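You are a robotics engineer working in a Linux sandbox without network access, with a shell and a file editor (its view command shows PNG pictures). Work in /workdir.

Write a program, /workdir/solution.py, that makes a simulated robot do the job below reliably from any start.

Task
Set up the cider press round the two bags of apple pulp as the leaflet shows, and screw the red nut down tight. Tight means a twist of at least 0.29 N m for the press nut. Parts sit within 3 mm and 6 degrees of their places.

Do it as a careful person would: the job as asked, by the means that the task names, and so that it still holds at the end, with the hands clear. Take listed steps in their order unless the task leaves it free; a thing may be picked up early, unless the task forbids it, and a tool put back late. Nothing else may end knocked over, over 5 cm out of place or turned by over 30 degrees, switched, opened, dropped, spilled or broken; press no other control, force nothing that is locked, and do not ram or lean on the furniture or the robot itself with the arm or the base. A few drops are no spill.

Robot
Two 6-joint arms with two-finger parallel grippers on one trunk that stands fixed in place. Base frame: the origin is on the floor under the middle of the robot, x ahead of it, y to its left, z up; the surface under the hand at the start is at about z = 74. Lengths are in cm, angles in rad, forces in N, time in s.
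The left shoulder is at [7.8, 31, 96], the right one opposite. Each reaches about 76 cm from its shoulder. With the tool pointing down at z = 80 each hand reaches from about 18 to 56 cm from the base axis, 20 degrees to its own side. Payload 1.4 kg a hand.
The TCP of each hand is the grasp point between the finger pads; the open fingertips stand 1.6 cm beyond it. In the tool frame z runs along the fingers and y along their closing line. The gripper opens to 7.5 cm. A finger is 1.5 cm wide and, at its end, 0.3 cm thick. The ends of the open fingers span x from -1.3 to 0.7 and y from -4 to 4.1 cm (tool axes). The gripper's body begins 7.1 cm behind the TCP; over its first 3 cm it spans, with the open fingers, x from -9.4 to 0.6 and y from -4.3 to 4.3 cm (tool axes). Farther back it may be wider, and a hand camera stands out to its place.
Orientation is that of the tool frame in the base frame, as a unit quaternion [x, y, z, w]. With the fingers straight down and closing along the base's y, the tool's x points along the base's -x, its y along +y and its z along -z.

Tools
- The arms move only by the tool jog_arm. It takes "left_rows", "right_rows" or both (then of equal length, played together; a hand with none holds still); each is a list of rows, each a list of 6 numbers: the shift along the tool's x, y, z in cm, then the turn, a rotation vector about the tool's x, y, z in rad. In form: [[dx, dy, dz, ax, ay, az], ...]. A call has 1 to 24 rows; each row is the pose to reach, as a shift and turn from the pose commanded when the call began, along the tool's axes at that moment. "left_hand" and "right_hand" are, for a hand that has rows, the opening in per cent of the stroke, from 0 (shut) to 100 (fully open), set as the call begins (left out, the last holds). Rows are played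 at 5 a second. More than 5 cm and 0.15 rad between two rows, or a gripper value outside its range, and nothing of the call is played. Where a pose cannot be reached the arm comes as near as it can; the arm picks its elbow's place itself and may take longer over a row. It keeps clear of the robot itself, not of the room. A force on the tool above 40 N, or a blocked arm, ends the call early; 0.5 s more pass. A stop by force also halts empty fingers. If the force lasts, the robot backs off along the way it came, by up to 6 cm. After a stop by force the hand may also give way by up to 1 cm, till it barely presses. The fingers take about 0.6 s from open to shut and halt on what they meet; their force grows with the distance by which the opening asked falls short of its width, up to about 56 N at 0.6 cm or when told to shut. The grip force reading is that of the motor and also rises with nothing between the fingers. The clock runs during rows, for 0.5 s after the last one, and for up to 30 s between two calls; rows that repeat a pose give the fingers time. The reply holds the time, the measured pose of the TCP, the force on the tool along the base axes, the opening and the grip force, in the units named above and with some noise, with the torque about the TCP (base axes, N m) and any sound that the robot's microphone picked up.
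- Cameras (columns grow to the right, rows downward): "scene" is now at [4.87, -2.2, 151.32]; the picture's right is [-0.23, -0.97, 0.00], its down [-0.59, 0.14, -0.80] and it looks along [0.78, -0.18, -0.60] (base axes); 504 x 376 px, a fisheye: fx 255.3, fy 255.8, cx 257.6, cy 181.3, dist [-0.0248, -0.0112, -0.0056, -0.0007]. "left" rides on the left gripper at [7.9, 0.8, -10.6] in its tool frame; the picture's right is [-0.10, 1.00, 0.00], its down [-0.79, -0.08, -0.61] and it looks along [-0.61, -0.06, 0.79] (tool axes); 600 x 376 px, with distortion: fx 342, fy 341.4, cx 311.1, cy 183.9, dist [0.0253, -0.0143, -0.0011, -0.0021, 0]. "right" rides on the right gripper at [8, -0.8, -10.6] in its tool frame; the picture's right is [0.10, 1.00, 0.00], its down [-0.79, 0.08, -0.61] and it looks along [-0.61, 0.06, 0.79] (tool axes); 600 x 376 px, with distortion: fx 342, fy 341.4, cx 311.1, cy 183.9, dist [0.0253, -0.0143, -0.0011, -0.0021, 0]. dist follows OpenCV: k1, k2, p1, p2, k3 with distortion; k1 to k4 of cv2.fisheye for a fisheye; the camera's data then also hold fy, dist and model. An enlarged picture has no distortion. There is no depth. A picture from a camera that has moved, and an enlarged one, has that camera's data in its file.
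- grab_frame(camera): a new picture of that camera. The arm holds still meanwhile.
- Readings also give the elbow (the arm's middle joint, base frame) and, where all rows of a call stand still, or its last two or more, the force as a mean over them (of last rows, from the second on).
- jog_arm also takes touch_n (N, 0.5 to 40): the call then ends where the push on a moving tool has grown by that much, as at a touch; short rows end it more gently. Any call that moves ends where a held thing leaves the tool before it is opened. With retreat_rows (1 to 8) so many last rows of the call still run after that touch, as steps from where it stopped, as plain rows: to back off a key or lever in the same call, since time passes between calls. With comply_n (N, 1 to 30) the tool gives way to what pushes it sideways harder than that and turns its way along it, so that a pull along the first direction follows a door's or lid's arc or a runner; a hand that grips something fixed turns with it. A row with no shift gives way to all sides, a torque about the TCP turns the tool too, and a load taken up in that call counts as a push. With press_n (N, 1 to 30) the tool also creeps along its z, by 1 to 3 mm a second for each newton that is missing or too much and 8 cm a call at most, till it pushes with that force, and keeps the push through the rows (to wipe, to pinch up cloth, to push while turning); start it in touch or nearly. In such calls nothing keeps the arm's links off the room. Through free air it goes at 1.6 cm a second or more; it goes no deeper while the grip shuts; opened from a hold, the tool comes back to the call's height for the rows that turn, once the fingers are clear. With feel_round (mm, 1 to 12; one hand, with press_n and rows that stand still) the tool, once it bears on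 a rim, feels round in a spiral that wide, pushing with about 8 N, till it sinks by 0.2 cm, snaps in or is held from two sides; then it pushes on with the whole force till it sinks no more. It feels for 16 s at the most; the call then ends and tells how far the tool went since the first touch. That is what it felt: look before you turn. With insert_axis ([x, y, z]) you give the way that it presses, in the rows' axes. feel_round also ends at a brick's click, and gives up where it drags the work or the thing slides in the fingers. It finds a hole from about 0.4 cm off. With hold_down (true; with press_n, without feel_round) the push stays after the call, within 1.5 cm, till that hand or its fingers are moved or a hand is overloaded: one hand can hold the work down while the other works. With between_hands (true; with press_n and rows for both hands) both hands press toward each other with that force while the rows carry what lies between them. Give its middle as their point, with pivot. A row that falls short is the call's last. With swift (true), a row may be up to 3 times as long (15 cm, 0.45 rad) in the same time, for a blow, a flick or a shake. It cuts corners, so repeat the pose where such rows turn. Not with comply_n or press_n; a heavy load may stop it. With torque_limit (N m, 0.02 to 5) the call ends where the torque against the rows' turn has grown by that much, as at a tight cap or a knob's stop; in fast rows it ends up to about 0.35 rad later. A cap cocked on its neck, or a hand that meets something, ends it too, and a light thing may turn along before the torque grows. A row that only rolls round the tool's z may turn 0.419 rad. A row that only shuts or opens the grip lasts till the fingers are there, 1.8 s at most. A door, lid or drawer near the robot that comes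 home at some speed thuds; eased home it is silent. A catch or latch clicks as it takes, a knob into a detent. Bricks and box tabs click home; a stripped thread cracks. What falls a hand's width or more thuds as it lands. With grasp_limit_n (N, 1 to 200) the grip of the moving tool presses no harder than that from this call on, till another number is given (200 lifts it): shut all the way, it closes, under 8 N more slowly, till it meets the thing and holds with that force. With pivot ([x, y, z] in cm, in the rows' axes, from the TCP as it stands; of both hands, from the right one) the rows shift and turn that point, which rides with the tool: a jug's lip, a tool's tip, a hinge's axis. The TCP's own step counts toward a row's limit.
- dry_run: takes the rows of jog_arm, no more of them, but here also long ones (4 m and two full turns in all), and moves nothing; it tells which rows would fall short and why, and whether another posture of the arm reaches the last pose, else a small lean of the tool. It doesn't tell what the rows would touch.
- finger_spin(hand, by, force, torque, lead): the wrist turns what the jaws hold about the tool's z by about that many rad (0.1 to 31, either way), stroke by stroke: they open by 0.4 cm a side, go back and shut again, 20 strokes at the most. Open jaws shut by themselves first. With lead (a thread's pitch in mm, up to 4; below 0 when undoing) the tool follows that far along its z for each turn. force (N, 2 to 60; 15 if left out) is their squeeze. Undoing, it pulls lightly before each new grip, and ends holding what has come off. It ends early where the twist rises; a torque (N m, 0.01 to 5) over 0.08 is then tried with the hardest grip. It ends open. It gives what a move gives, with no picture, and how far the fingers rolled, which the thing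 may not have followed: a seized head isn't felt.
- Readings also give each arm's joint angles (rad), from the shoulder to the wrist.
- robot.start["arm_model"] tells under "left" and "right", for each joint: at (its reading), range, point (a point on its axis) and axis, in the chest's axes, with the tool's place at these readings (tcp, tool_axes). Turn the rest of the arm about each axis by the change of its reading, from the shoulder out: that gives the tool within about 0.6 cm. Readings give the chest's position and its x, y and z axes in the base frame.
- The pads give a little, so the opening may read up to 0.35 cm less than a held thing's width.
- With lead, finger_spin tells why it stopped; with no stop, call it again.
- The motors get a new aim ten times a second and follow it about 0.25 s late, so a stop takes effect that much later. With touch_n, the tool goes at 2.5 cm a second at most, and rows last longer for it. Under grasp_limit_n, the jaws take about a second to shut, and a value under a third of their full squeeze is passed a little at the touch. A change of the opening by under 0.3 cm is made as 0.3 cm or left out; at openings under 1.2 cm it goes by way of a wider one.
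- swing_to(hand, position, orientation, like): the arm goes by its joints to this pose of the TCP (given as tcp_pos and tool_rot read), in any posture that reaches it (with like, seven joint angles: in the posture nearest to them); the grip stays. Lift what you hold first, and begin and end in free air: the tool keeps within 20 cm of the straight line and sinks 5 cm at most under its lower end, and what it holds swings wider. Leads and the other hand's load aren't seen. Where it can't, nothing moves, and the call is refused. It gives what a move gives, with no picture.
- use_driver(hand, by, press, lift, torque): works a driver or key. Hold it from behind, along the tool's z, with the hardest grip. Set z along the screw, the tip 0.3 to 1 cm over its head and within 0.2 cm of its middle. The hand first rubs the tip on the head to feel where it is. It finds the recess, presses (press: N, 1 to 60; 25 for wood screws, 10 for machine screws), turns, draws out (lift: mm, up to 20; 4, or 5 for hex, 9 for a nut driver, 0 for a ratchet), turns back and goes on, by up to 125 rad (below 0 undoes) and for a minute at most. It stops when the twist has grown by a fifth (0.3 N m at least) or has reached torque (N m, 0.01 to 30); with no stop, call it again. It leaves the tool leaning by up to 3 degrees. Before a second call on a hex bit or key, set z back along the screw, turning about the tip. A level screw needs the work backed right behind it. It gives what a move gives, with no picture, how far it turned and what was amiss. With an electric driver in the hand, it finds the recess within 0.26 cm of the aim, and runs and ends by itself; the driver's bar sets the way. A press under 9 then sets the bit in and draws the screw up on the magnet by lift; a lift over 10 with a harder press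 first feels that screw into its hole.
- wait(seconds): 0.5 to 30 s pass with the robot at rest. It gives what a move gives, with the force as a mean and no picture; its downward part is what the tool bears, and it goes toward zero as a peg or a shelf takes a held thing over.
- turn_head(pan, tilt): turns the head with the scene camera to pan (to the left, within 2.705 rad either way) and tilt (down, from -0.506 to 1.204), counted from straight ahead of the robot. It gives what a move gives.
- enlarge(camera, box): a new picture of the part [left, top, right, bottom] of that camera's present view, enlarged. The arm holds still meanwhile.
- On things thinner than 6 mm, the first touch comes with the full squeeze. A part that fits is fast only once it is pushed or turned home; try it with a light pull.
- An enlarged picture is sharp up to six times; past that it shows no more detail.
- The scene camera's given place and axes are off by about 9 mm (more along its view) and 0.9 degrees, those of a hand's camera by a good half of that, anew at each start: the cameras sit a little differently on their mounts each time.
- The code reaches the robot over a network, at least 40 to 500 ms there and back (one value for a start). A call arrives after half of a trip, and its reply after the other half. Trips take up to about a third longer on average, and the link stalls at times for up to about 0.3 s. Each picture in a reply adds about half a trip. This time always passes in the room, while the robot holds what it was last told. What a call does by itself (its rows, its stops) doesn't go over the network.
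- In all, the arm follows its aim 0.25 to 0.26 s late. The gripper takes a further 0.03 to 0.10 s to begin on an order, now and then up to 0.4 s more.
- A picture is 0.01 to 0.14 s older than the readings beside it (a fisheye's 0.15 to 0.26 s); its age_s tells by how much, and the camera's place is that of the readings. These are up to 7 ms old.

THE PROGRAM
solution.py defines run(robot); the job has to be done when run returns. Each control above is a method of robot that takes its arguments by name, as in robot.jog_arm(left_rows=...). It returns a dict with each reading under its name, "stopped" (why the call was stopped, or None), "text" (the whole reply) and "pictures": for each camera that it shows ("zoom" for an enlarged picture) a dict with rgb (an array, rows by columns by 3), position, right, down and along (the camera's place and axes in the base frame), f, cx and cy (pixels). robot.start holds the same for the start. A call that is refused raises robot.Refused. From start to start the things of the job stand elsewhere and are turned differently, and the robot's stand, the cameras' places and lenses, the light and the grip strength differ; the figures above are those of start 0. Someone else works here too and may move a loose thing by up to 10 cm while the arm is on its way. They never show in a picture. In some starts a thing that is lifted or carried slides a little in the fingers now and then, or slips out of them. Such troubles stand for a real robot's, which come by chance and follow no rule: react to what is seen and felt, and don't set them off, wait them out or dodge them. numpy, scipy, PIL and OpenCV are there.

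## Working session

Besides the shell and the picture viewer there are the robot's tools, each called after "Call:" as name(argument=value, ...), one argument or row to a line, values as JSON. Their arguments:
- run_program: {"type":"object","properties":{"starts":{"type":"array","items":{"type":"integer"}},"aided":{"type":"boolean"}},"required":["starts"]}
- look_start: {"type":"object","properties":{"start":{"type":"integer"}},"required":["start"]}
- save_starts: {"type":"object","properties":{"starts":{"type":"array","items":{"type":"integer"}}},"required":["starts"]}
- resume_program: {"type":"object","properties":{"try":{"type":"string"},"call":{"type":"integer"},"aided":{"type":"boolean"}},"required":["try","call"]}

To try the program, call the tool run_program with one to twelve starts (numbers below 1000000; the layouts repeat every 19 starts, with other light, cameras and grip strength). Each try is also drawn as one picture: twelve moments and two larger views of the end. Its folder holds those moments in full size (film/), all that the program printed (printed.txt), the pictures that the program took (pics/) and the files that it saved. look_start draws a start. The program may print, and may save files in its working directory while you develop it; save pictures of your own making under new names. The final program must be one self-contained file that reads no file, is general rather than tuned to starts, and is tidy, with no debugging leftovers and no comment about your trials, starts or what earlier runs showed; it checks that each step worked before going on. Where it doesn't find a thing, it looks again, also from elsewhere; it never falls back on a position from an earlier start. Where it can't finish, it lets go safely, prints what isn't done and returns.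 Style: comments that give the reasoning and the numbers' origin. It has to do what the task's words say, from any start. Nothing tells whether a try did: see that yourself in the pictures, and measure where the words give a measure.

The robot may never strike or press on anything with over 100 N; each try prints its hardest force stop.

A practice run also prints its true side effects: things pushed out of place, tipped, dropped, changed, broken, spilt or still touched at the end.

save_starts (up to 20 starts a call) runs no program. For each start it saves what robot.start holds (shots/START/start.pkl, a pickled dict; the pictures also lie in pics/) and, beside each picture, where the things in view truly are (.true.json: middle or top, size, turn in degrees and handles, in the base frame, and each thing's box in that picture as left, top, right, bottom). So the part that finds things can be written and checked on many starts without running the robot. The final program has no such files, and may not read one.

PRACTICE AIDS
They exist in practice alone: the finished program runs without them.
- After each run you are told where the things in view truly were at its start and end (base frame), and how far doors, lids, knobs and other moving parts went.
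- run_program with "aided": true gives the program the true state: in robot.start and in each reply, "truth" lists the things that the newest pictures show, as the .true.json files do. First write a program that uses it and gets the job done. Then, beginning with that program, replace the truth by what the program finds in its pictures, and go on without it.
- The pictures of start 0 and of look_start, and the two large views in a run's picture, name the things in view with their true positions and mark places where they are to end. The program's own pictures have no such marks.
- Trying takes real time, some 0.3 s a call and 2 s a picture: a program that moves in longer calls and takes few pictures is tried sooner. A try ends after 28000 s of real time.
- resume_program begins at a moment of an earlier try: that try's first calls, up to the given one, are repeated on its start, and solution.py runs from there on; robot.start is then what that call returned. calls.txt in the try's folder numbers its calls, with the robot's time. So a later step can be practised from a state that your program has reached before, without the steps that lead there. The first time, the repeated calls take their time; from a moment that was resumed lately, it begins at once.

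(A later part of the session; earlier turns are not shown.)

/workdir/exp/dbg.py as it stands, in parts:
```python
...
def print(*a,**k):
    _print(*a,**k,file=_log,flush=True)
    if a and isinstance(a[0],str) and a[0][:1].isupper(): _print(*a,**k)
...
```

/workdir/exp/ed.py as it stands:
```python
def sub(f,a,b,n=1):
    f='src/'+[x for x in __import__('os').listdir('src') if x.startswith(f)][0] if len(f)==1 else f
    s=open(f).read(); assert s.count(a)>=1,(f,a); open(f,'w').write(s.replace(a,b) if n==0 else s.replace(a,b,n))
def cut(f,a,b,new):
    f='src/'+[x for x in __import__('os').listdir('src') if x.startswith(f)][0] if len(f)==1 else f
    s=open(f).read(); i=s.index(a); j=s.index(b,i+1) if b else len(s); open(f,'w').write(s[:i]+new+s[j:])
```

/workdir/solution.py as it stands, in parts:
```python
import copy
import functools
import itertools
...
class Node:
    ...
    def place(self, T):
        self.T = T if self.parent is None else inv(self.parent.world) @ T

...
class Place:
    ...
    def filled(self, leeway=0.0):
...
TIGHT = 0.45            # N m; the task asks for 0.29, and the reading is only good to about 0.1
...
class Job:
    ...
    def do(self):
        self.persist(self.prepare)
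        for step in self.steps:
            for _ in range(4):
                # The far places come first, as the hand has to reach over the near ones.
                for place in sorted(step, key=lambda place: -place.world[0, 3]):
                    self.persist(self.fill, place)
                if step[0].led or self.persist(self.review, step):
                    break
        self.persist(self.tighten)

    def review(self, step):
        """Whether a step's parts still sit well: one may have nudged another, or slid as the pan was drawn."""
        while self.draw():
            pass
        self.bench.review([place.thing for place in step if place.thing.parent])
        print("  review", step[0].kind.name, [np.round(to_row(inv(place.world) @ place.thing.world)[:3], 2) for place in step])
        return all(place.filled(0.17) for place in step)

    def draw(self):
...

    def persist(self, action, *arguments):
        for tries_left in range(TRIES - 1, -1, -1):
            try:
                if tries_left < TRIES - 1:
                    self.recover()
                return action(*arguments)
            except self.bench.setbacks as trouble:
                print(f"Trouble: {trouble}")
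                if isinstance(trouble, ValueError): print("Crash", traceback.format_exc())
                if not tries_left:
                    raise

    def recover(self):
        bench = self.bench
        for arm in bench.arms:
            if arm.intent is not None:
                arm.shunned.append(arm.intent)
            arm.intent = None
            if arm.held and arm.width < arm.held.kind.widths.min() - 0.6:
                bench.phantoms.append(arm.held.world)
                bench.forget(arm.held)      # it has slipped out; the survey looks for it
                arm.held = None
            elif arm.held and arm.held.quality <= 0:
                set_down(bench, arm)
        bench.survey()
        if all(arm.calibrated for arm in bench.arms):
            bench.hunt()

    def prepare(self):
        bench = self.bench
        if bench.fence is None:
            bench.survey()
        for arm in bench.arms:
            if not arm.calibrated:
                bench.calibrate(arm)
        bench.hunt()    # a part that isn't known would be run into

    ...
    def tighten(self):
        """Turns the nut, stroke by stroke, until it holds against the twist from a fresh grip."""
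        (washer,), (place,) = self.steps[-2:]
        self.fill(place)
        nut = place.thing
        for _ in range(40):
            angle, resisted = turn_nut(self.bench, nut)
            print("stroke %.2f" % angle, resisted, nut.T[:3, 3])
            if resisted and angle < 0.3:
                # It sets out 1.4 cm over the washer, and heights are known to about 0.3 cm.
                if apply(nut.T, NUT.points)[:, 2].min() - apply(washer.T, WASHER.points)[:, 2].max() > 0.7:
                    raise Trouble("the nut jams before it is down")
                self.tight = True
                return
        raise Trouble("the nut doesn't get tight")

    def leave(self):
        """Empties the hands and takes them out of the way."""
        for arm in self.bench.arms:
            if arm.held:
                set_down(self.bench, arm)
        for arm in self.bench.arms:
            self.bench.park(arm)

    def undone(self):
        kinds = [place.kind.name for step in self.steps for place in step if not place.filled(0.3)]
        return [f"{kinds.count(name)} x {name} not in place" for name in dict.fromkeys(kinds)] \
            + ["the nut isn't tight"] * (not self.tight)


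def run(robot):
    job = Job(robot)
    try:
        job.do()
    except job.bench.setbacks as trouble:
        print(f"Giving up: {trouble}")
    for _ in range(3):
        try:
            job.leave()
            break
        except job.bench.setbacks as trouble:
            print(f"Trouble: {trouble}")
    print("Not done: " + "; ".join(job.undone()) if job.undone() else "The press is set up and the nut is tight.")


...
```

```bash
cd /workdir && python3 - <<'E'
import sys; sys.path.insert(0,'exp')
from ed import *
sub('a','import copy\n','''"""Sets up the cider press round the two bags of pulp, and screws its nut down.

The arms are soft and their readings are off by more than the 3 mm that the parts may be,
so everything goes by sight. Each part has a small model, whose edges are fitted to the
pictures. The head's camera finds the parts; the hands' cameras, which see the fingers, the
load and the press at once, tell where a hand truly is. Grips and ways are planned against
the same models. Each part is looked at before it is taken, in the fingers, and in its place.
"""

import copy
''')
sub('i','''            for _ in range(4):
''','''            for _ in range(7):      # letting go shifts a part by about 1 mm at random, so it may take some rounds
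''')
sub('i','''        return all(place.filled(0.17) for place in step)
''','''        return all(place.filled(0.17) for place in step)    # with 0.1 for the error of sight, that is within 0.3 cm
''')
sub('i','''    def persist(self, action, *arguments):
''','''    def persist(self, action, *arguments):
        """Does an action; after a setback, takes stock and tries again."""
''')
sub('i','''    def recover(self):
''','''    def recover(self):
        """Finds out what the hands still hold, and where everything is now."""
''')
sub('i','''    def prepare(self):
''','''    def prepare(self):
        """Finds the parts and learns the arms' errors."""
''')
sub('i','''        for _ in range(40):
''','''        for _ in range(40):     # the way down takes up to some 20 strokes of half a turn or less
''')
sub('i','''    def undone(self):
''','''    def undone(self):
        """What is left to do, in words."""
''')
sub('i','''    print("Not done: " + "; ".join(job.undone()) if job.undone() else "The press is set up and the nut is tight.")''',
'''    if job.undone():
        print("Not done: " + "; ".join(job.undone()))
    else:
        print(f"The press is set up, and the nut holds against a twist of {TIGHT} N m.")''')
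sub('i','''    for _ in range(3):
        try:
            job.leave()''','''    for _ in range(3):      # done or not, the hands have to end empty and clear
        try:
            job.leave()''')
E
awk 'length>120{print FILENAME":"FNR": "length}' src/*.py; python3 build.py exp/dbg.py && python3 build.py && mkdir -p data/src_047 && cp src/*.py data/src_047/ && cp solution.py data/final_047.py && sed -n '/^TRIES/,$p' solution.py; grep -n "open(\|pickle\|imwrite\|import " solution.py
```

```text
2906 lines
2779 lines
TRIES = 5       # for each part


class Job:
    """Works through the leaflet. After any trouble it takes stock and goes on from what it then sees."""

    def __init__(self, robot):
        self.bench = Bench(robot)
        self.steps = leaflet_steps(self.bench.pan)
        self.tight, self.draws = False, 0

    def do(self):
        self.persist(self.prepare)
        for step in self.steps:
            for _ in range(7):      # letting go shifts a part by about 1 mm at random, so it may take some rounds
                # The far places come first, as the hand has to reach over the near ones.
                for place in sorted(step, key=lambda place: -place.world[0, 3]):
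                    self.persist(self.fill, place)
                if step[0].led or self.persist(self.review, step):
                    break
        self.persist(self.tighten)

    def review(self, step):
        """Whether a step's parts still sit well: one may have nudged another, or slid as the pan was drawn."""
        while self.draw():
            pass
        self.bench.review([place.thing for place in step if place.thing.parent])
        return all(place.filled(0.17) for place in step)    # with 0.1 for the error of sight, that is within 0.3 cm

    def draw(self):
        """Draws the pan nearer if it stands too far off; tells whether it tried."""
        needed = self.draws < 3 and way_to_draw(self.bench) > 1.5
        if needed:
            self.draws += 1
            draw_pan_near(self.bench)
        return needed

    def persist(self, action, *arguments):
        """Does an action; after a setback, takes stock and tries again."""
        for tries_left in range(TRIES - 1, -1, -1):
            try:
                if tries_left < TRIES - 1:
                    self.recover()
                return action(*arguments)
            except self.bench.setbacks as trouble:
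                print(f"Trouble: {trouble}")
                if not tries_left:
                    raise

    def recover(self):
        """Finds out what the hands still hold, and where everything is now."""
        bench = self.bench
        for arm in bench.arms:
            if arm.intent is not None:
                arm.shunned.append(arm.intent)
            arm.intent = None
            if arm.held and arm.width < arm.held.kind.widths.min() - 0.6:
                bench.phantoms.append(arm.held.world)
                bench.forget(arm.held)      # it has slipped out; the survey looks for it
                arm.held = None
            elif arm.held and arm.held.quality <= 0:
                set_down(bench, arm)
        bench.survey()
        if all(arm.calibrated for arm in bench.arms):
            bench.hunt()

    def prepare(self):
        """Finds the parts and learns the arms' errors."""
        bench = self.bench
        if bench.fence is None:
            bench.survey()
        for arm in bench.arms:
            if not arm.calibrated:
                bench.calibrate(arm)
        bench.hunt()    # a part that isn't known would be run into

    def fill(self, place):
        """Gets a part into a place, by way of a resting place if need be, and puts it right if it sits off."""
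        bench = self.bench
        for _ in range(14):
            if place.filled():
                return
            held = [arm.held for arm in bench.arms if arm.held]
            astray = [place.thing] if place.thing and place.thing.parent is bench.pan else []
            things = held or astray or bench.loose(place.kind)
            if not things:
                raise Trouble(f"a {place.kind.name} is missing")
            cost, thing, grips, goal = plan(bench, place, things)
            # A far pan leaves room before it to pass the bags from hand to hand; all else needs it near.
            if not held and (place.kind is not BAG or cost > AWKWARD) and self.draw():
                continue
            if place.filled(0.3) and (goal is not place or cost > AWKWARD):
                place.leeway = 0.3      # that is within what the task allows, and not worth a risky move
                return
            if not np.isfinite(cost):
                if held:
                    thing.quality = 0.0     # it is set down wherever it can be, and sought anew
                raise Trouble(f"no hand can bring a {place.kind.name} to its place")
            if thing.quality < SURE and bench.changed:
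                bench.survey()      # with fewer things in the way, a doubtful one shows better
                continue
            if not held:
                if not approach(bench, thing, grips):
                    continue
                nearly = goal is place and not place.led and place.error(thing)[0] < NEARLY - 0.3
                pick(bench, thing, grips, place.drop if nearly else 3.0)
                if grips.askew:
                    check_hold(bench, grips.arm, askew=True)
                    continue
            put(bench, grips.arm, goal)
            place.leeway += 0.02 * bool(astray)     # what won't sit better after a few tries has to do
        raise Trouble(f"the {place.kind.name} doesn't get into its place")

    def tighten(self):
        """Turns the nut, stroke by stroke, until it holds against the twist from a fresh grip."""
        (washer,), (place,) = self.steps[-2:]
        self.fill(place)
        nut = place.thing
        for _ in range(40):     # the way down takes up to some 20 strokes of half a turn or less
            angle, resisted = turn_nut(self.bench, nut)
            if resisted and angle < 0.3:
                # It sets out 1.4 cm over the washer, and heights are known to about 0.3 cm.
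                if apply(nut.T, NUT.points)[:, 2].min() - apply(washer.T, WASHER.points)[:, 2].max() > 0.7:
                    raise Trouble("the nut jams before it is down")
                self.tight = True
                return
        raise Trouble("the nut doesn't get tight")

    def leave(self):
        """Empties the hands and takes them out of the way."""
        for arm in self.bench.arms:
            if arm.held:
                set_down(self.bench, arm)
        for arm in self.bench.arms:
            self.bench.park(arm)

    def undone(self):
        """What is left to do, in words."""
        kinds = [place.kind.name for step in self.steps for place in step if not place.filled(0.3)]
        return [f"{kinds.count(name)} x {name} not in place" for name in dict.fromkeys(kinds)] \
            + ["the nut isn't tight"] * (not self.tight)


def run(robot):
    job = Job(robot)
    try:
        job.do()
    except job.bench.setbacks as trouble:
        print(f"Giving up: {trouble}")
    for _ in range(3):      # done or not, the hands have to end empty and clear
        try:
            job.leave()
            break
        except job.bench.setbacks as trouble:
            print(f"Trouble: {trouble}")
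    if job.undone():
        print("Not done: " + "; ".join(job.undone()))
    else:
        print(f"The press is set up, and the nut holds against a twist of {TIGHT} N m.")
10:import copy
11:import functools
12:import itertools
14:import cv2
15:import numpy as np
16:from scipy.ndimage import grey_opening
17:from scipy.spatial import ConvexHull
18:from scipy.spatial.transform import Rotation
```

Call:
run_program(
  starts=[137,139,140,143,144,145,147,148],
  aided=false,
)

```text
start 137: the program ran to its end; ended at 2532 s after 1468 calls; force stops 0; side effects: none; picture: runs/047_start137/film.png
truly, at the start (base frame, cm): press pan middle [37.0, -4.5, 83.8], turned -90.0 degrees; oak stave middle [35.2, 34.0, 78.9], turned -92.0 degrees; oak stave middle [22.2, 20.7, 78.9], turned 83.0 degrees; oak stave middle [34.1, 29.3, 78.9], turned -162.0 degrees; oak stave middle [42.2, 20.0, 78.9], turned 8.0 degrees; oak stave middle [46.7, 22.7, 78.9], turned -99.0 degrees; oak stave middle [25.5, 16.0, 78.9], turned -90.0 degrees; oak stave middle [33.4, 18.6, 78.9], turned 135.0 degrees; oak stave middle [37.5, 16.0, 78.9], turned -90.0 degrees; oak stave middle [43.5, 16.0, 78.9], turned -90.0 degrees; oak stave middle [55.6, 6.6, 78.5], turned 25.0 degrees; basket hoop middle [44.3, -37.5, 75.3], turned -90.0 degrees; pulp bag middle [44.7, 35.4, 77.6], turned -30.0 degrees; half board middle [31.6, -40.2, 76.1], turned -90.0 degrees; press block middle [24.5, -26.0, 75.9], turned 0.0 degrees; pulp bag middle [25.0, 32.4, 77.6], turned 76.0 degrees
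truly, at the end (base frame, cm): press pan middle [37.0, -4.5, 83.8], turned -90.0 degrees; oak stave middle [42.8, -0.4, 81.8], turned 125.0 degrees; oak stave middle [39.2, -11.2, 81.8], turned 18.0 degrees; oak stave middle [34.9, 2.2, 81.8], turned -162.0 degrees; oak stave middle [31.3, -8.7, 81.8], turned -54.0 degrees; oak stave middle [31.3, -0.3, 81.8], turned 54.0 degrees; oak stave middle [44.1, -4.5, 81.8], turned -91.0 degrees; oak stave middle [34.9, -11.3, 81.8], turned 162.0 degrees; oak stave middle [39.3, 2.2, 81.8], turned -19.0 degrees; oak stave middle [30.0, -4.5, 81.8], turned -90.0 degrees; basket hoop middle [37.0, -4.5, 85.7], turned 21.0 degrees; pulp bag middle [33.8, -4.5, 80.5], turned 91.0 degrees; half board middle [33.5, -4.5, 85.5], turned 90.0 degrees; press block middle [37.0, -7.3, 86.9], turned -90.0 degrees; pulp bag middle [40.4, -4.5, 80.5], turned -90.0 degrees; half board middle [40.6, -4.5, 85.5], turned -90.0 degrees
The press is set up, and the nut holds against a twist of 0.45 N m.

start 139: the program ran to its end; ended at 3204 s after 1715 calls; force stops 0; side effects: none; picture: runs/047_start139/film.png
truly, at the start (base frame, cm): press pan middle [42.9, 4.4, 83.8], turned -92.0 degrees; oak stave middle [31.5, 37.2, 78.9], turned 155.0 degrees; oak stave middle [42.8, 39.3, 78.9], turned -100.0 degrees; oak stave middle [41.9, 51.4, 78.5], turned -111.0 degrees; oak stave middle [38.8, 38.7, 78.9], turned 13.0 degrees; oak stave middle [52.7, 32.2, 78.9], turned -91.0 degrees; oak stave middle [28.6, 25.5, 78.9], turned -91.0 degrees; oak stave middle [34.6, 25.4, 78.9], turned -91.0 degrees; oak stave middle [40.6, 25.3, 78.9], turned -91.0 degrees; oak stave middle [44.0, 26.8, 78.9], turned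 -114.0 degrees; oak stave middle [63.7, 19.0, 78.5], turned 93.0 degrees; basket hoop middle [49.3, -27.5, 75.3], turned -90.0 degrees; pulp bag middle [49.7, 41.5, 77.6], turned 64.0 degrees; half board middle [36.6, -30.2, 76.1], turned -90.0 degrees; press block middle [29.5, -16.0, 75.9], turned 0.0 degrees; pulp bag middle [30.0, 44.5, 77.6], turned 169.0 degrees
truly, at the end (base frame, cm): press pan middle [42.9, 4.4, 83.8], turned -92.0 degrees; oak stave middle [48.9, 8.3, 81.8], turned 124.0 degrees; oak stave middle [44.9, -2.4, 81.8], turned -165.0 degrees; oak stave middle [41.0, 11.2, 81.8], turned -164.0 degrees; oak stave middle [48.5, 0.0, 81.8], turned -128.0 degrees; oak stave middle [37.4, 8.8, 81.8], turned -128.0 degrees; oak stave middle [50.0, 4.1, 81.8], turned -92.0 degrees; oak stave middle [45.4, 11.1, 81.8], turned -20.0 degrees; oak stave middle [37.0, 0.5, 81.8], turned -56.0 degrees; oak stave middle [40.5, -2.3, 81.8], turned 160.0 degrees; oak stave middle [35.8, 4.7, 81.8], turned -92.0 degrees; basket hoop middle [43.0, 4.3, 85.7], turned 39.0 degrees; pulp bag middle [39.7, 4.5, 80.5], turned 88.0 degrees; half board middle [39.4, 4.6, 85.5], turned 88.0 degrees; press block middle [42.8, 1.8, 86.9], turned 88.0 degrees; pulp bag middle [46.3, 4.4, 80.5], turned -92.0 degrees
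The press is set up, and the nut holds against a twist of 0.45 N m.

start 140: the program ran to its end; ended at 229 s after 92 calls; force stops 0; side effects: press bag is still touched; picture: runs/047_start140/film.png
truly, at the start (base frame, cm): press pan middle [46.0, -14.5, 83.8], turned -88.0 degrees; oak stave middle [50.1, 30.4, 78.5], turned -176.0 degrees; oak stave middle [41.5, 13.0, 78.9], turned -90.0 degrees; oak stave middle [50.2, 13.6, 78.9], turned -81.0 degrees; oak stave middle [53.5, 13.0, 78.9], turned -90.0 degrees; oak stave middle [66.1, -2.8, 78.5], turned -91.0 degrees; oak stave middle [32.8, 5.5, 78.9], turned 131.0 degrees; oak stave middle [41.5, 6.0, 78.9], turned -90.0 degrees; oak stave middle [46.9, 9.4, 78.9], turned -175.0 degrees; oak stave middle [53.5, 6.0, 78.9], turned -90.0 degrees; oak stave middle [62.4, 12.6, 78.9], turned -71.0 degrees; basket hoop middle [54.3, -47.5, 75.3], turned -90.0 degrees; pulp bag middle [55.0, 23.0, 77.6], turned 0.0 degrees; half board middle [41.7, -50.2, 76.1], turned -90.0 degrees; press block middle [34.5, -36.0, 75.9], turned 0.0 degrees; pulp bag middle [42.0, 23.7, 77.6], turned 0.0 degrees
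truly, at the end (base frame, cm): press pan middle [46.0, -14.5, 83.8], turned -88.0 degrees; oak stave middle [50.1, 30.4, 78.5], turned -176.0 degrees; oak stave middle [41.5, 13.0, 78.9], turned -90.0 degrees; oak stave middle [50.2, 13.6, 78.9], turned -81.0 degrees; oak stave middle [53.5, 13.0, 78.9], turned -90.0 degrees; oak stave middle [66.1, -2.8, 78.5], turned -91.0 degrees; oak stave middle [32.8, 5.5, 78.9], turned 131.0 degrees; oak stave middle [41.5, 6.0, 78.9], turned -90.0 degrees; oak stave middle [46.9, 9.4, 78.9], turned -175.0 degrees; oak stave middle [53.5, 6.0, 78.9], turned -90.0 degrees; oak stave middle [62.4, 12.6, 78.9], turned -71.0 degrees; basket hoop middle [54.3, -47.5, 75.3], turned -90.0 degrees; pulp bag middle [55.0, 23.0, 77.6], turned 0.0 degrees; half board middle [41.7, -50.2, 76.1], turned -90.0 degrees; press block middle [34.5, -36.0, 75.9], turned 0.0 degrees; pulp bag middle [23.5, 48.4, 98.3], turned 15.0 degrees
Trouble: the bag has turned in the fingers
Trouble: the left arm fell short
Trouble: the left arm fell short
Trouble: the left arm fell short
Trouble: the left arm fell short
Giving up: the left arm fell short
Trouble: the left arm fell short
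Trouble: the left arm fell short
Trouble: the left arm fell short
Not done: 2 x bag not in place; 10 x stave not in place; 1 x hoop not in place; 2 x half board not in place; 2 x block not in place; 1 x drilled block not in place; 1 x washer not in place; 1 x nut not in place; the nut isn't tight

start 143: the program ran to its end; ended at 2922 s after 1642 calls; force stops 0; side effects: none; picture: runs/047_start143/film.png
truly, at the start (base frame, cm): press pan middle [53.2, -6.0, 83.8], turned -90.0 degrees; oak stave middle [42.3, 26.4, 78.9], turned 154.0 degrees; oak stave middle [30.3, 31.1, 78.5], turned -86.0 degrees; oak stave middle [47.5, 23.0, 78.9], turned -90.0 degrees; oak stave middle [53.5, 23.0, 78.9], turned -90.0 degrees; oak stave middle [56.2, 23.5, 78.9], turned -93.0 degrees; oak stave middle [50.5, 13.9, 78.9], turned 74.0 degrees; oak stave middle [39.2, 19.2, 78.9], turned 167.0 degrees; oak stave middle [46.4, 13.1, 78.9], turned 156.0 degrees; oak stave middle [53.5, 16.0, 78.9], turned -90.0 degrees; oak stave middle [61.5, 13.1, 78.9], turned -164.0 degrees; basket hoop middle [54.3, -37.5, 75.3], turned -90.0 degrees; pulp bag middle [53.4, 32.8, 77.6], turned 99.0 degrees; half board middle [41.6, -40.2, 76.1], turned -90.0 degrees; press block middle [33.2, -24.2, 75.9], turned 172.0 degrees; pulp bag middle [40.0, 33.0, 77.6], turned 0.0 degrees
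truly, at the end (base frame, cm): press pan middle [44.7, -1.0, 83.8], turned -85.0 degrees; oak stave middle [38.6, 2.6, 81.8], turned 59.0 degrees; oak stave middle [46.3, 5.8, 81.8], turned -13.0 degrees; oak stave middle [42.0, 5.5, 81.8], turned 23.0 degrees; oak stave middle [39.3, -5.6, 81.8], turned 131.0 degrees; oak stave middle [37.7, -1.6, 81.8], turned -85.0 degrees; oak stave middle [43.2, -8.0, 81.8], turned 167.0 degrees; oak stave middle [50.1, 3.6, 81.8], turned 131.0 degrees; oak stave middle [50.8, -4.7, 81.8], turned 59.0 degrees; oak stave middle [47.5, -7.6, 81.8], turned 23.0 degrees; oak stave middle [51.8, -0.4, 81.8], turned 95.0 degrees; basket hoop middle [44.7, -1.0, 85.7], turned -15.0 degrees; pulp bag middle [48.1, -0.7, 80.5], turned -85.0 degrees; half board middle [48.5, -0.8, 85.5], turned -86.0 degrees; press block middle [45.0, -3.8, 86.9], turned 95.0 degrees; pulp bag middle [41.5, -1.1, 80.5], turned 94.0 degrees
Trouble: the pan has been moved
The press is set up, and the nut holds against a twist of 0.45 N m.

start 144: the program ran to its end; ended at 1306 s after 384 calls; force stops 0; side effects: none; picture: runs/047_start144/film.png
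truly, at the start (base frame, cm): press pan middle [46.4, -10.5, 83.8], turned -87.0 degrees; oak stave middle [31.8, 27.2, 78.9], turned -28.0 degrees; oak stave middle [48.5, 19.7, 78.9], turned -134.0 degrees; oak stave middle [36.5, 15.7, 78.9], turned 96.0 degrees; oak stave middle [37.3, 24.5, 78.9], turned 120.0 degrees; oak stave middle [71.7, 6.1, 78.5], turned 124.0 degrees; oak stave middle [30.8, 9.2, 78.9], turned 87.0 degrees; oak stave middle [48.5, 12.1, 78.9], turned -95.0 degrees; oak stave middle [45.3, 11.6, 78.9], turned -89.0 degrees; oak stave middle [51.3, 11.7, 78.9], turned -89.0 degrees; oak stave middle [57.3, 11.7, 78.9], turned -89.0 degrees; basket hoop middle [54.3, -42.5, 75.3], turned -90.0 degrees; pulp bag middle [54.9, 30.0, 77.6], turned -51.0 degrees; half board middle [41.6, -45.2, 76.1], turned -90.0 degrees; press block middle [34.5, -31.0, 75.9], turned 0.0 degrees; pulp bag middle [43.2, 29.0, 77.6], turned -90.0 degrees
truly, at the end (base frame, cm): press pan middle [46.4, -10.5, 83.8], turned -87.0 degrees; oak stave middle [31.8, 27.2, 78.9], turned -28.0 degrees; oak stave middle [48.5, 19.7, 78.9], turned -134.0 degrees; oak stave middle [36.5, 15.7, 78.9], turned 96.0 degrees; oak stave middle [37.3, 24.5, 78.9], turned 120.0 degrees; oak stave middle [71.7, 6.1, 78.5], turned 124.0 degrees; oak stave middle [30.8, 9.2, 78.9], turned 87.0 degrees; oak stave middle [48.5, 12.1, 78.9], turned -95.0 degrees; oak stave middle [45.3, 11.6, 78.9], turned -89.0 degrees; oak stave middle [51.3, 11.7, 78.9], turned -89.0 degrees; oak stave middle [57.3, 11.7, 78.9], turned -89.0 degrees; basket hoop middle [54.3, -42.5, 75.3], turned -90.0 degrees; pulp bag middle [54.9, 37.7, 76.9], turned -82.0 degrees; half board middle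 [41.6, -45.2, 76.1], turned -90.0 degrees; press block middle [34.5, -31.0, 75.9], turned 0.0 degrees; pulp bag middle [49.8, -10.4, 80.6], turned -87.0 degrees
Trouble: the left arm was stopped: stopped in row 8 (left hand): the held thing left the tool; the commanded pose is now the measured one
Trouble: a bag is missing
Trouble: a bag is missing
Trouble: a bag is missing
Trouble: a bag is missing
Trouble: a bag is missing
Giving up: a bag is missing
Not done: 1 x bag not in place; 10 x stave not in place; 1 x hoop not in place; 2 x half board not in place; 2 x block not in place; 1 x drilled block not in place; 1 x washer not in place; 1 x nut not in place; the nut isn't tight

start 145: the program ran to its end; ended at 1664 s after 1048 calls; force stops 0; side effects: none; picture: runs/047_start145/film.png
truly, at the start (base frame, cm): press pan middle [36.4, -11.0, 83.8], turned -90.0 degrees; oak stave middle [22.4, 15.4, 78.9], turned 105.0 degrees; oak stave middle [39.8, 16.8, 78.9], turned -78.0 degrees; oak stave middle [28.2, 18.9, 78.9], turned 67.0 degrees; oak stave middle [39.6, 33.2, 78.9], turned 176.0 degrees; oak stave middle [54.6, 1.2, 78.5], turned 49.0 degrees; oak stave middle [40.5, 11.9, 78.9], turned -85.0 degrees; oak stave middle [31.5, 11.0, 78.9], turned -90.0 degrees; oak stave middle [37.5, 11.0, 78.9], turned -90.0 degrees; oak stave middle [43.5, 11.0, 78.9], turned -90.0 degrees; oak stave middle [44.8, 14.9, 78.9], turned 173.0 degrees; basket hoop middle [44.3, -42.5, 75.3], turned -90.0 degrees; pulp bag middle [49.1, 28.5, 77.6], turned -144.0 degrees; half board middle [31.6, -45.2, 76.1], turned -90.0 degrees; press block middle [24.5, -31.0, 75.9], turned 0.0 degrees; pulp bag middle [26.9, 27.8, 77.6], turned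 16.0 degrees
truly, at the end (base frame, cm): press pan middle [36.4, -11.0, 83.8], turned -90.0 degrees; oak stave middle [30.7, -6.9, 81.8], turned 55.0 degrees; oak stave middle [42.2, -6.8, 81.8], turned 127.0 degrees; oak stave middle [38.7, -17.7, 81.8], turned 18.0 degrees; oak stave middle [34.3, -17.8, 81.8], turned 163.0 degrees; oak stave middle [43.5, -10.9, 81.8], turned -90.0 degrees; oak stave middle [42.3, -15.1, 81.8], turned -125.0 degrees; oak stave middle [30.7, -15.2, 81.8], turned -54.0 degrees; oak stave middle [29.3, -11.0, 81.8], turned 90.0 degrees; basket hoop middle [36.4, -11.0, 85.7], turned 20.0 degrees; pulp bag middle [33.3, -11.0, 80.5], turned 92.0 degrees; half board middle [39.9, -10.9, 85.5], turned -89.0 degrees; press block middle [36.5, -13.8, 86.9], turned 90.0 degrees; pulp bag middle [39.9, -11.0, 80.5], turned -89.0 degrees; half board middle [32.9, -11.1, 85.5], turned 91.0 degrees; press block middle [36.4, -8.3, 86.9], turned 90.0 degrees
Trouble: the right arm was stopped: stopped in row 8 (right hand): the held thing left the tool; the commanded pose is now the measured one
Trouble: the right arm was stopped: stopped in row 10 (right hand): the held thing left the tool; the commanded pose is now the measured one
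Trouble: no hand can bring a nut to its place
Trouble: no hand can bring a nut to its place
Trouble: no hand can bring a nut to its place
Trouble: no hand can bring a nut to its place
Giving up: no hand can bring a nut to its place
Not done: 1 x nut not in place; the nut isn't tight

start 147: the program ran to its end; ended at 3158 s after 1760 calls; force stops 0; side effects: none; picture: runs/047_start147/film.png
truly, at the start (base frame, cm): press pan middle [39.0, 1.0, 83.8], turned -90.0 degrees; oak stave middle [40.6, 36.5, 78.9], turned -72.0 degrees; oak stave middle [25.7, 33.9, 78.9], turned 140.0 degrees; oak stave middle [32.1, 33.6, 78.9], turned 0.0 degrees; oak stave middle [38.1, 32.3, 78.9], turned -8.0 degrees; oak stave middle [49.5, 28.0, 78.9], turned -90.0 degrees; oak stave middle [25.5, 21.0, 78.9], turned -90.0 degrees; oak stave middle [40.0, 22.6, 78.9], turned 91.0 degrees; oak stave middle [35.8, 14.7, 78.5], turned 137.0 degrees; oak stave middle [43.5, 21.0, 78.9], turned -90.0 degrees; oak stave middle [55.2, 12.0, 78.5], turned -170.0 degrees; basket hoop middle [44.3, -30.4, 75.3], turned -87.0 degrees; pulp bag middle [49.3, 38.1, 77.6], turned -61.0 degrees; half board middle [31.8, -33.9, 76.1], turned -87.0 degrees; press block middle [23.9, -20.1, 75.9], turned 3.0 degrees; pulp bag middle [29.9, 39.6, 77.6], turned 4.0 degrees
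truly, at the end (base frame, cm): press pan middle [39.0, 1.0, 83.8], turned -90.0 degrees; oak stave middle [41.2, 7.7, 81.8], turned 162.0 degrees; oak stave middle [41.2, -5.8, 81.8], turned 18.0 degrees; oak stave middle [33.3, 5.2, 81.8], turned -126.0 degrees; oak stave middle [36.8, 7.7, 81.8], turned 18.0 degrees; oak stave middle [44.8, 5.2, 81.8], turned -54.0 degrees; oak stave middle [44.7, -3.1, 81.8], turned -126.0 degrees; oak stave middle [33.3, -3.2, 81.8], turned 126.0 degrees; oak stave middle [46.1, 1.0, 81.8], turned 90.0 degrees; oak stave middle [31.9, 1.0, 81.8], turned -90.0 degrees; oak stave middle [36.9, -5.8, 81.8], turned 162.0 degrees; basket hoop middle [39.0, 1.0, 85.7], turned -98.0 degrees; pulp bag middle [42.1, 1.0, 80.5], turned -90.0 degrees; half board middle [42.5, 1.1, 85.5], turned -90.0 degrees; press block middle [39.0, -1.6, 86.9], turned -90.0 degrees; half board middle [35.4, 1.0, 85.5], turned 90.0 degrees
Trouble: the stave doesn't go down into its place
Trouble: the stave doesn't go down into its place
Trouble: the block isn't where it was seen
The press is set up, and the nut holds against a twist of 0.45 N m.

start 148: the program ran to its end; ended at 2555 s after 1541 calls; force stops 0; side effects: none; picture: runs/047_start148/film.png
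truly, at the start (base frame, cm): press pan middle [42.1, -7.8, 83.8], turned 86.0 degrees; oak stave middle [33.0, 35.5, 75.9], turned 160.0 degrees; oak stave middle [31.5, 18.0, 78.9], turned -90.0 degrees; oak stave middle [35.6, 20.2, 78.9], turned -108.0 degrees; oak stave middle [43.4, 22.1, 78.9], turned 124.0 degrees; oak stave middle [49.5, 18.0, 78.9], turned -90.0 degrees; oak stave middle [25.5, 11.0, 78.9], turned -90.0 degrees; oak stave middle [40.0, 13.9, 78.9], turned 114.0 degrees; oak stave middle [35.6, 14.6, 78.9], turned 151.0 degrees; oak stave middle [43.5, 11.0, 78.9], turned -90.0 degrees; oak stave middle [52.7, 14.6, 78.9], turned -91.0 degrees; basket hoop middle [44.3, -42.5, 75.3], turned -90.0 degrees; pulp bag middle [45.0, 28.0, 77.6], turned 0.0 degrees; half board middle [31.6, -45.2, 76.1], turned -90.0 degrees; press block middle [24.5, -31.0, 75.9], turned 0.0 degrees; pulp bag middle [30.0, 28.0, 77.6], turned 0.0 degrees
truly, at the end (base frame, cm): press pan middle [42.1, -7.8, 83.8], turned 85.0 degrees; oak stave middle [36.7, -3.1, 81.8], turned 49.0 degrees; oak stave middle [49.2, -8.3, 81.8], turned -95.0 degrees; oak stave middle [48.2, -4.1, 81.8], turned 121.0 degrees; oak stave middle [35.1, -7.2, 81.8], turned 85.0 degrees; oak stave middle [39.4, -14.3, 81.8], turned -23.0 degrees; oak stave middle [47.5, -12.3, 81.8], turned -131.0 degrees; oak stave middle [40.5, -0.8, 81.8], turned -167.0 degrees; oak stave middle [44.8, -1.2, 81.8], turned 157.0 degrees; oak stave middle [43.8, -14.6, 81.8], turned -167.0 degrees; oak stave middle [36.0, -11.4, 81.8], turned -59.0 degrees; basket hoop middle [42.0, -7.8, 85.7], turned -106.0 degrees; half board middle [45.5, -8.0, 85.5], turned -94.0 degrees; press block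 middle [42.0, -10.5, 86.9], turned -94.0 degrees; pulp bag middle [45.4, -7.9, 80.5], turned -94.0 degrees; half board middle [38.6, -7.5, 85.5], turned 86.0 degrees
The press is set up, and the nut holds against a twist of 0.45 N m.
```

```bash
cd /workdir && tail -22 runs/047_start140/calls.txt | cut -c1-200; ls runs/047_start140/pics | grep png | tail -8; ls runs/047_start144/pics | grep png | tr '\n' ' '; echo; ls runs/047_start145/pics | grep png | tail -50 | tr '\n' ' '
```

```text
71 169.7 s jog_arm
72 170.1 s grab_frame
73 170.7 s enlarge
74 176.2 s jog_arm
75 179.3 s jog_arm
76 183.2 s jog_arm
77 187.1 s jog_arm
78 187.5 s enlarge
79 188.1 s enlarge
80 188.6 s enlarge
81 189.1 s enlarge
82 189.6 s enlarge
83 190.2 s enlarge
84 190.7 s enlarge
85 191.3 s enlarge
86 206.0 s jog_arm
87 207.3 s jog_arm
88 208.7 s jog_arm
89 210.1 s jog_arm
90 216.2 s jog_arm
91 222.6 s jog_arm
92 228.7 s jog_arm
098_zoom.png
099_zoom.png
100_zoom.png
101_zoom.png
102_zoom.png
103_zoom.png
104_zoom.png
105_zoom.png
000_left.png 000_right.png 000_scene.png 007_zoom.png 008_zoom.png 009_zoom.png 010_zoom.png 011_zoom.png 012_zoom.png 013_zoom.png 014_zoom.png 019_left.png 023_left.png 027_left.png 031_zoom.png 035_right.png 039_right.png 043_right.png 046_zoom.png 051_left.png 054_left.png 068_zoom.png 069_zoom.png 070_zoom.png 071_zoom.png 072_zoom.png 073_zoom.png 074_zoom.png 075_zoom.png 079_left.png 082_left.png 087_right.png 092_left.png 097_right.png 103_left.png 109_right.png 114_left.png 119_right.png 124_left.png 131_left.png 133_left.png 151_left.png 152_zoom.png 154_left.png 155_zoom.png 174_left.png 175_zoom.png 184_right.png 187_right.png 201_right.png 202_zoom.png 205_right.png 206_zoom.png 222_right.png 223_zoom.png 232_right.png 233_zoom.png 237_zoom.png 238_zoom.png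 239_zoom.png 240_zoom.png 241_zoom.png 242_zoom.png 243_zoom.png 244_zoom.png 248_left.png 251_left.png 255_right.png 260_left.png 264_right.png 270_left.png 275_right.png 280_left.png 284_right.png 287_zoom.png 288_zoom.png 289_zoom.png 290_zoom.png 291_zoom.png 292_zoom.png 293_zoom.png 294_zoom.png 297_left.png 302_right.png 306_left.png 310_right.png 316_left.png 321_right.png 325_left.png 330_right.png 334_left.png 337_zoom.png 338_zoom.png 339_zoom.png 340_zoom.png 341_zoom.png 342_zoom.png 343_zoom.png 344_zoom.png 347_left.png 352_right.png 356_left.png 360_right.png 365_left.png 371_right.png 375_left.png 379_right.png 382_zoom.png 383_zoom.png 384_zoom.png 385_zoom.png 386_zoom.png 387_zoom.png 388_zoom.png 389_zoom.png 392_left.png 396_right.png 401_left.png 405_right.png 410_left.png 415_right.png 420_left.png 424_right.png 428_left.png 
783_zoom.png 784_zoom.png 785_zoom.png 786_zoom.png 791_right.png 793_right.png 802_right.png 803_zoom.png 805_right.png 806_zoom.png 819_right.png 820_zoom.png 823_right.png 825_right.png 836_right.png 837_zoom.png 841_right.png 842_zoom.png 860_right.png 861_zoom.png 867_right.png 868_zoom.png 871_zoom.png 874_right.png 876_right.png 889_right.png 890_zoom.png 892_right.png 893_zoom.png 908_right.png 909_zoom.png 914_right.png 915_zoom.png 919_right.png 921_right.png 929_right.png 930_zoom.png 933_right.png 934_zoom.png 946_right.png 947_zoom.png 954_right.png 955_zoom.png 958_zoom.png 961_right.png 963_right.png 976_right.png 977_zoom.png 979_right.png 980_zoom.png 
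```

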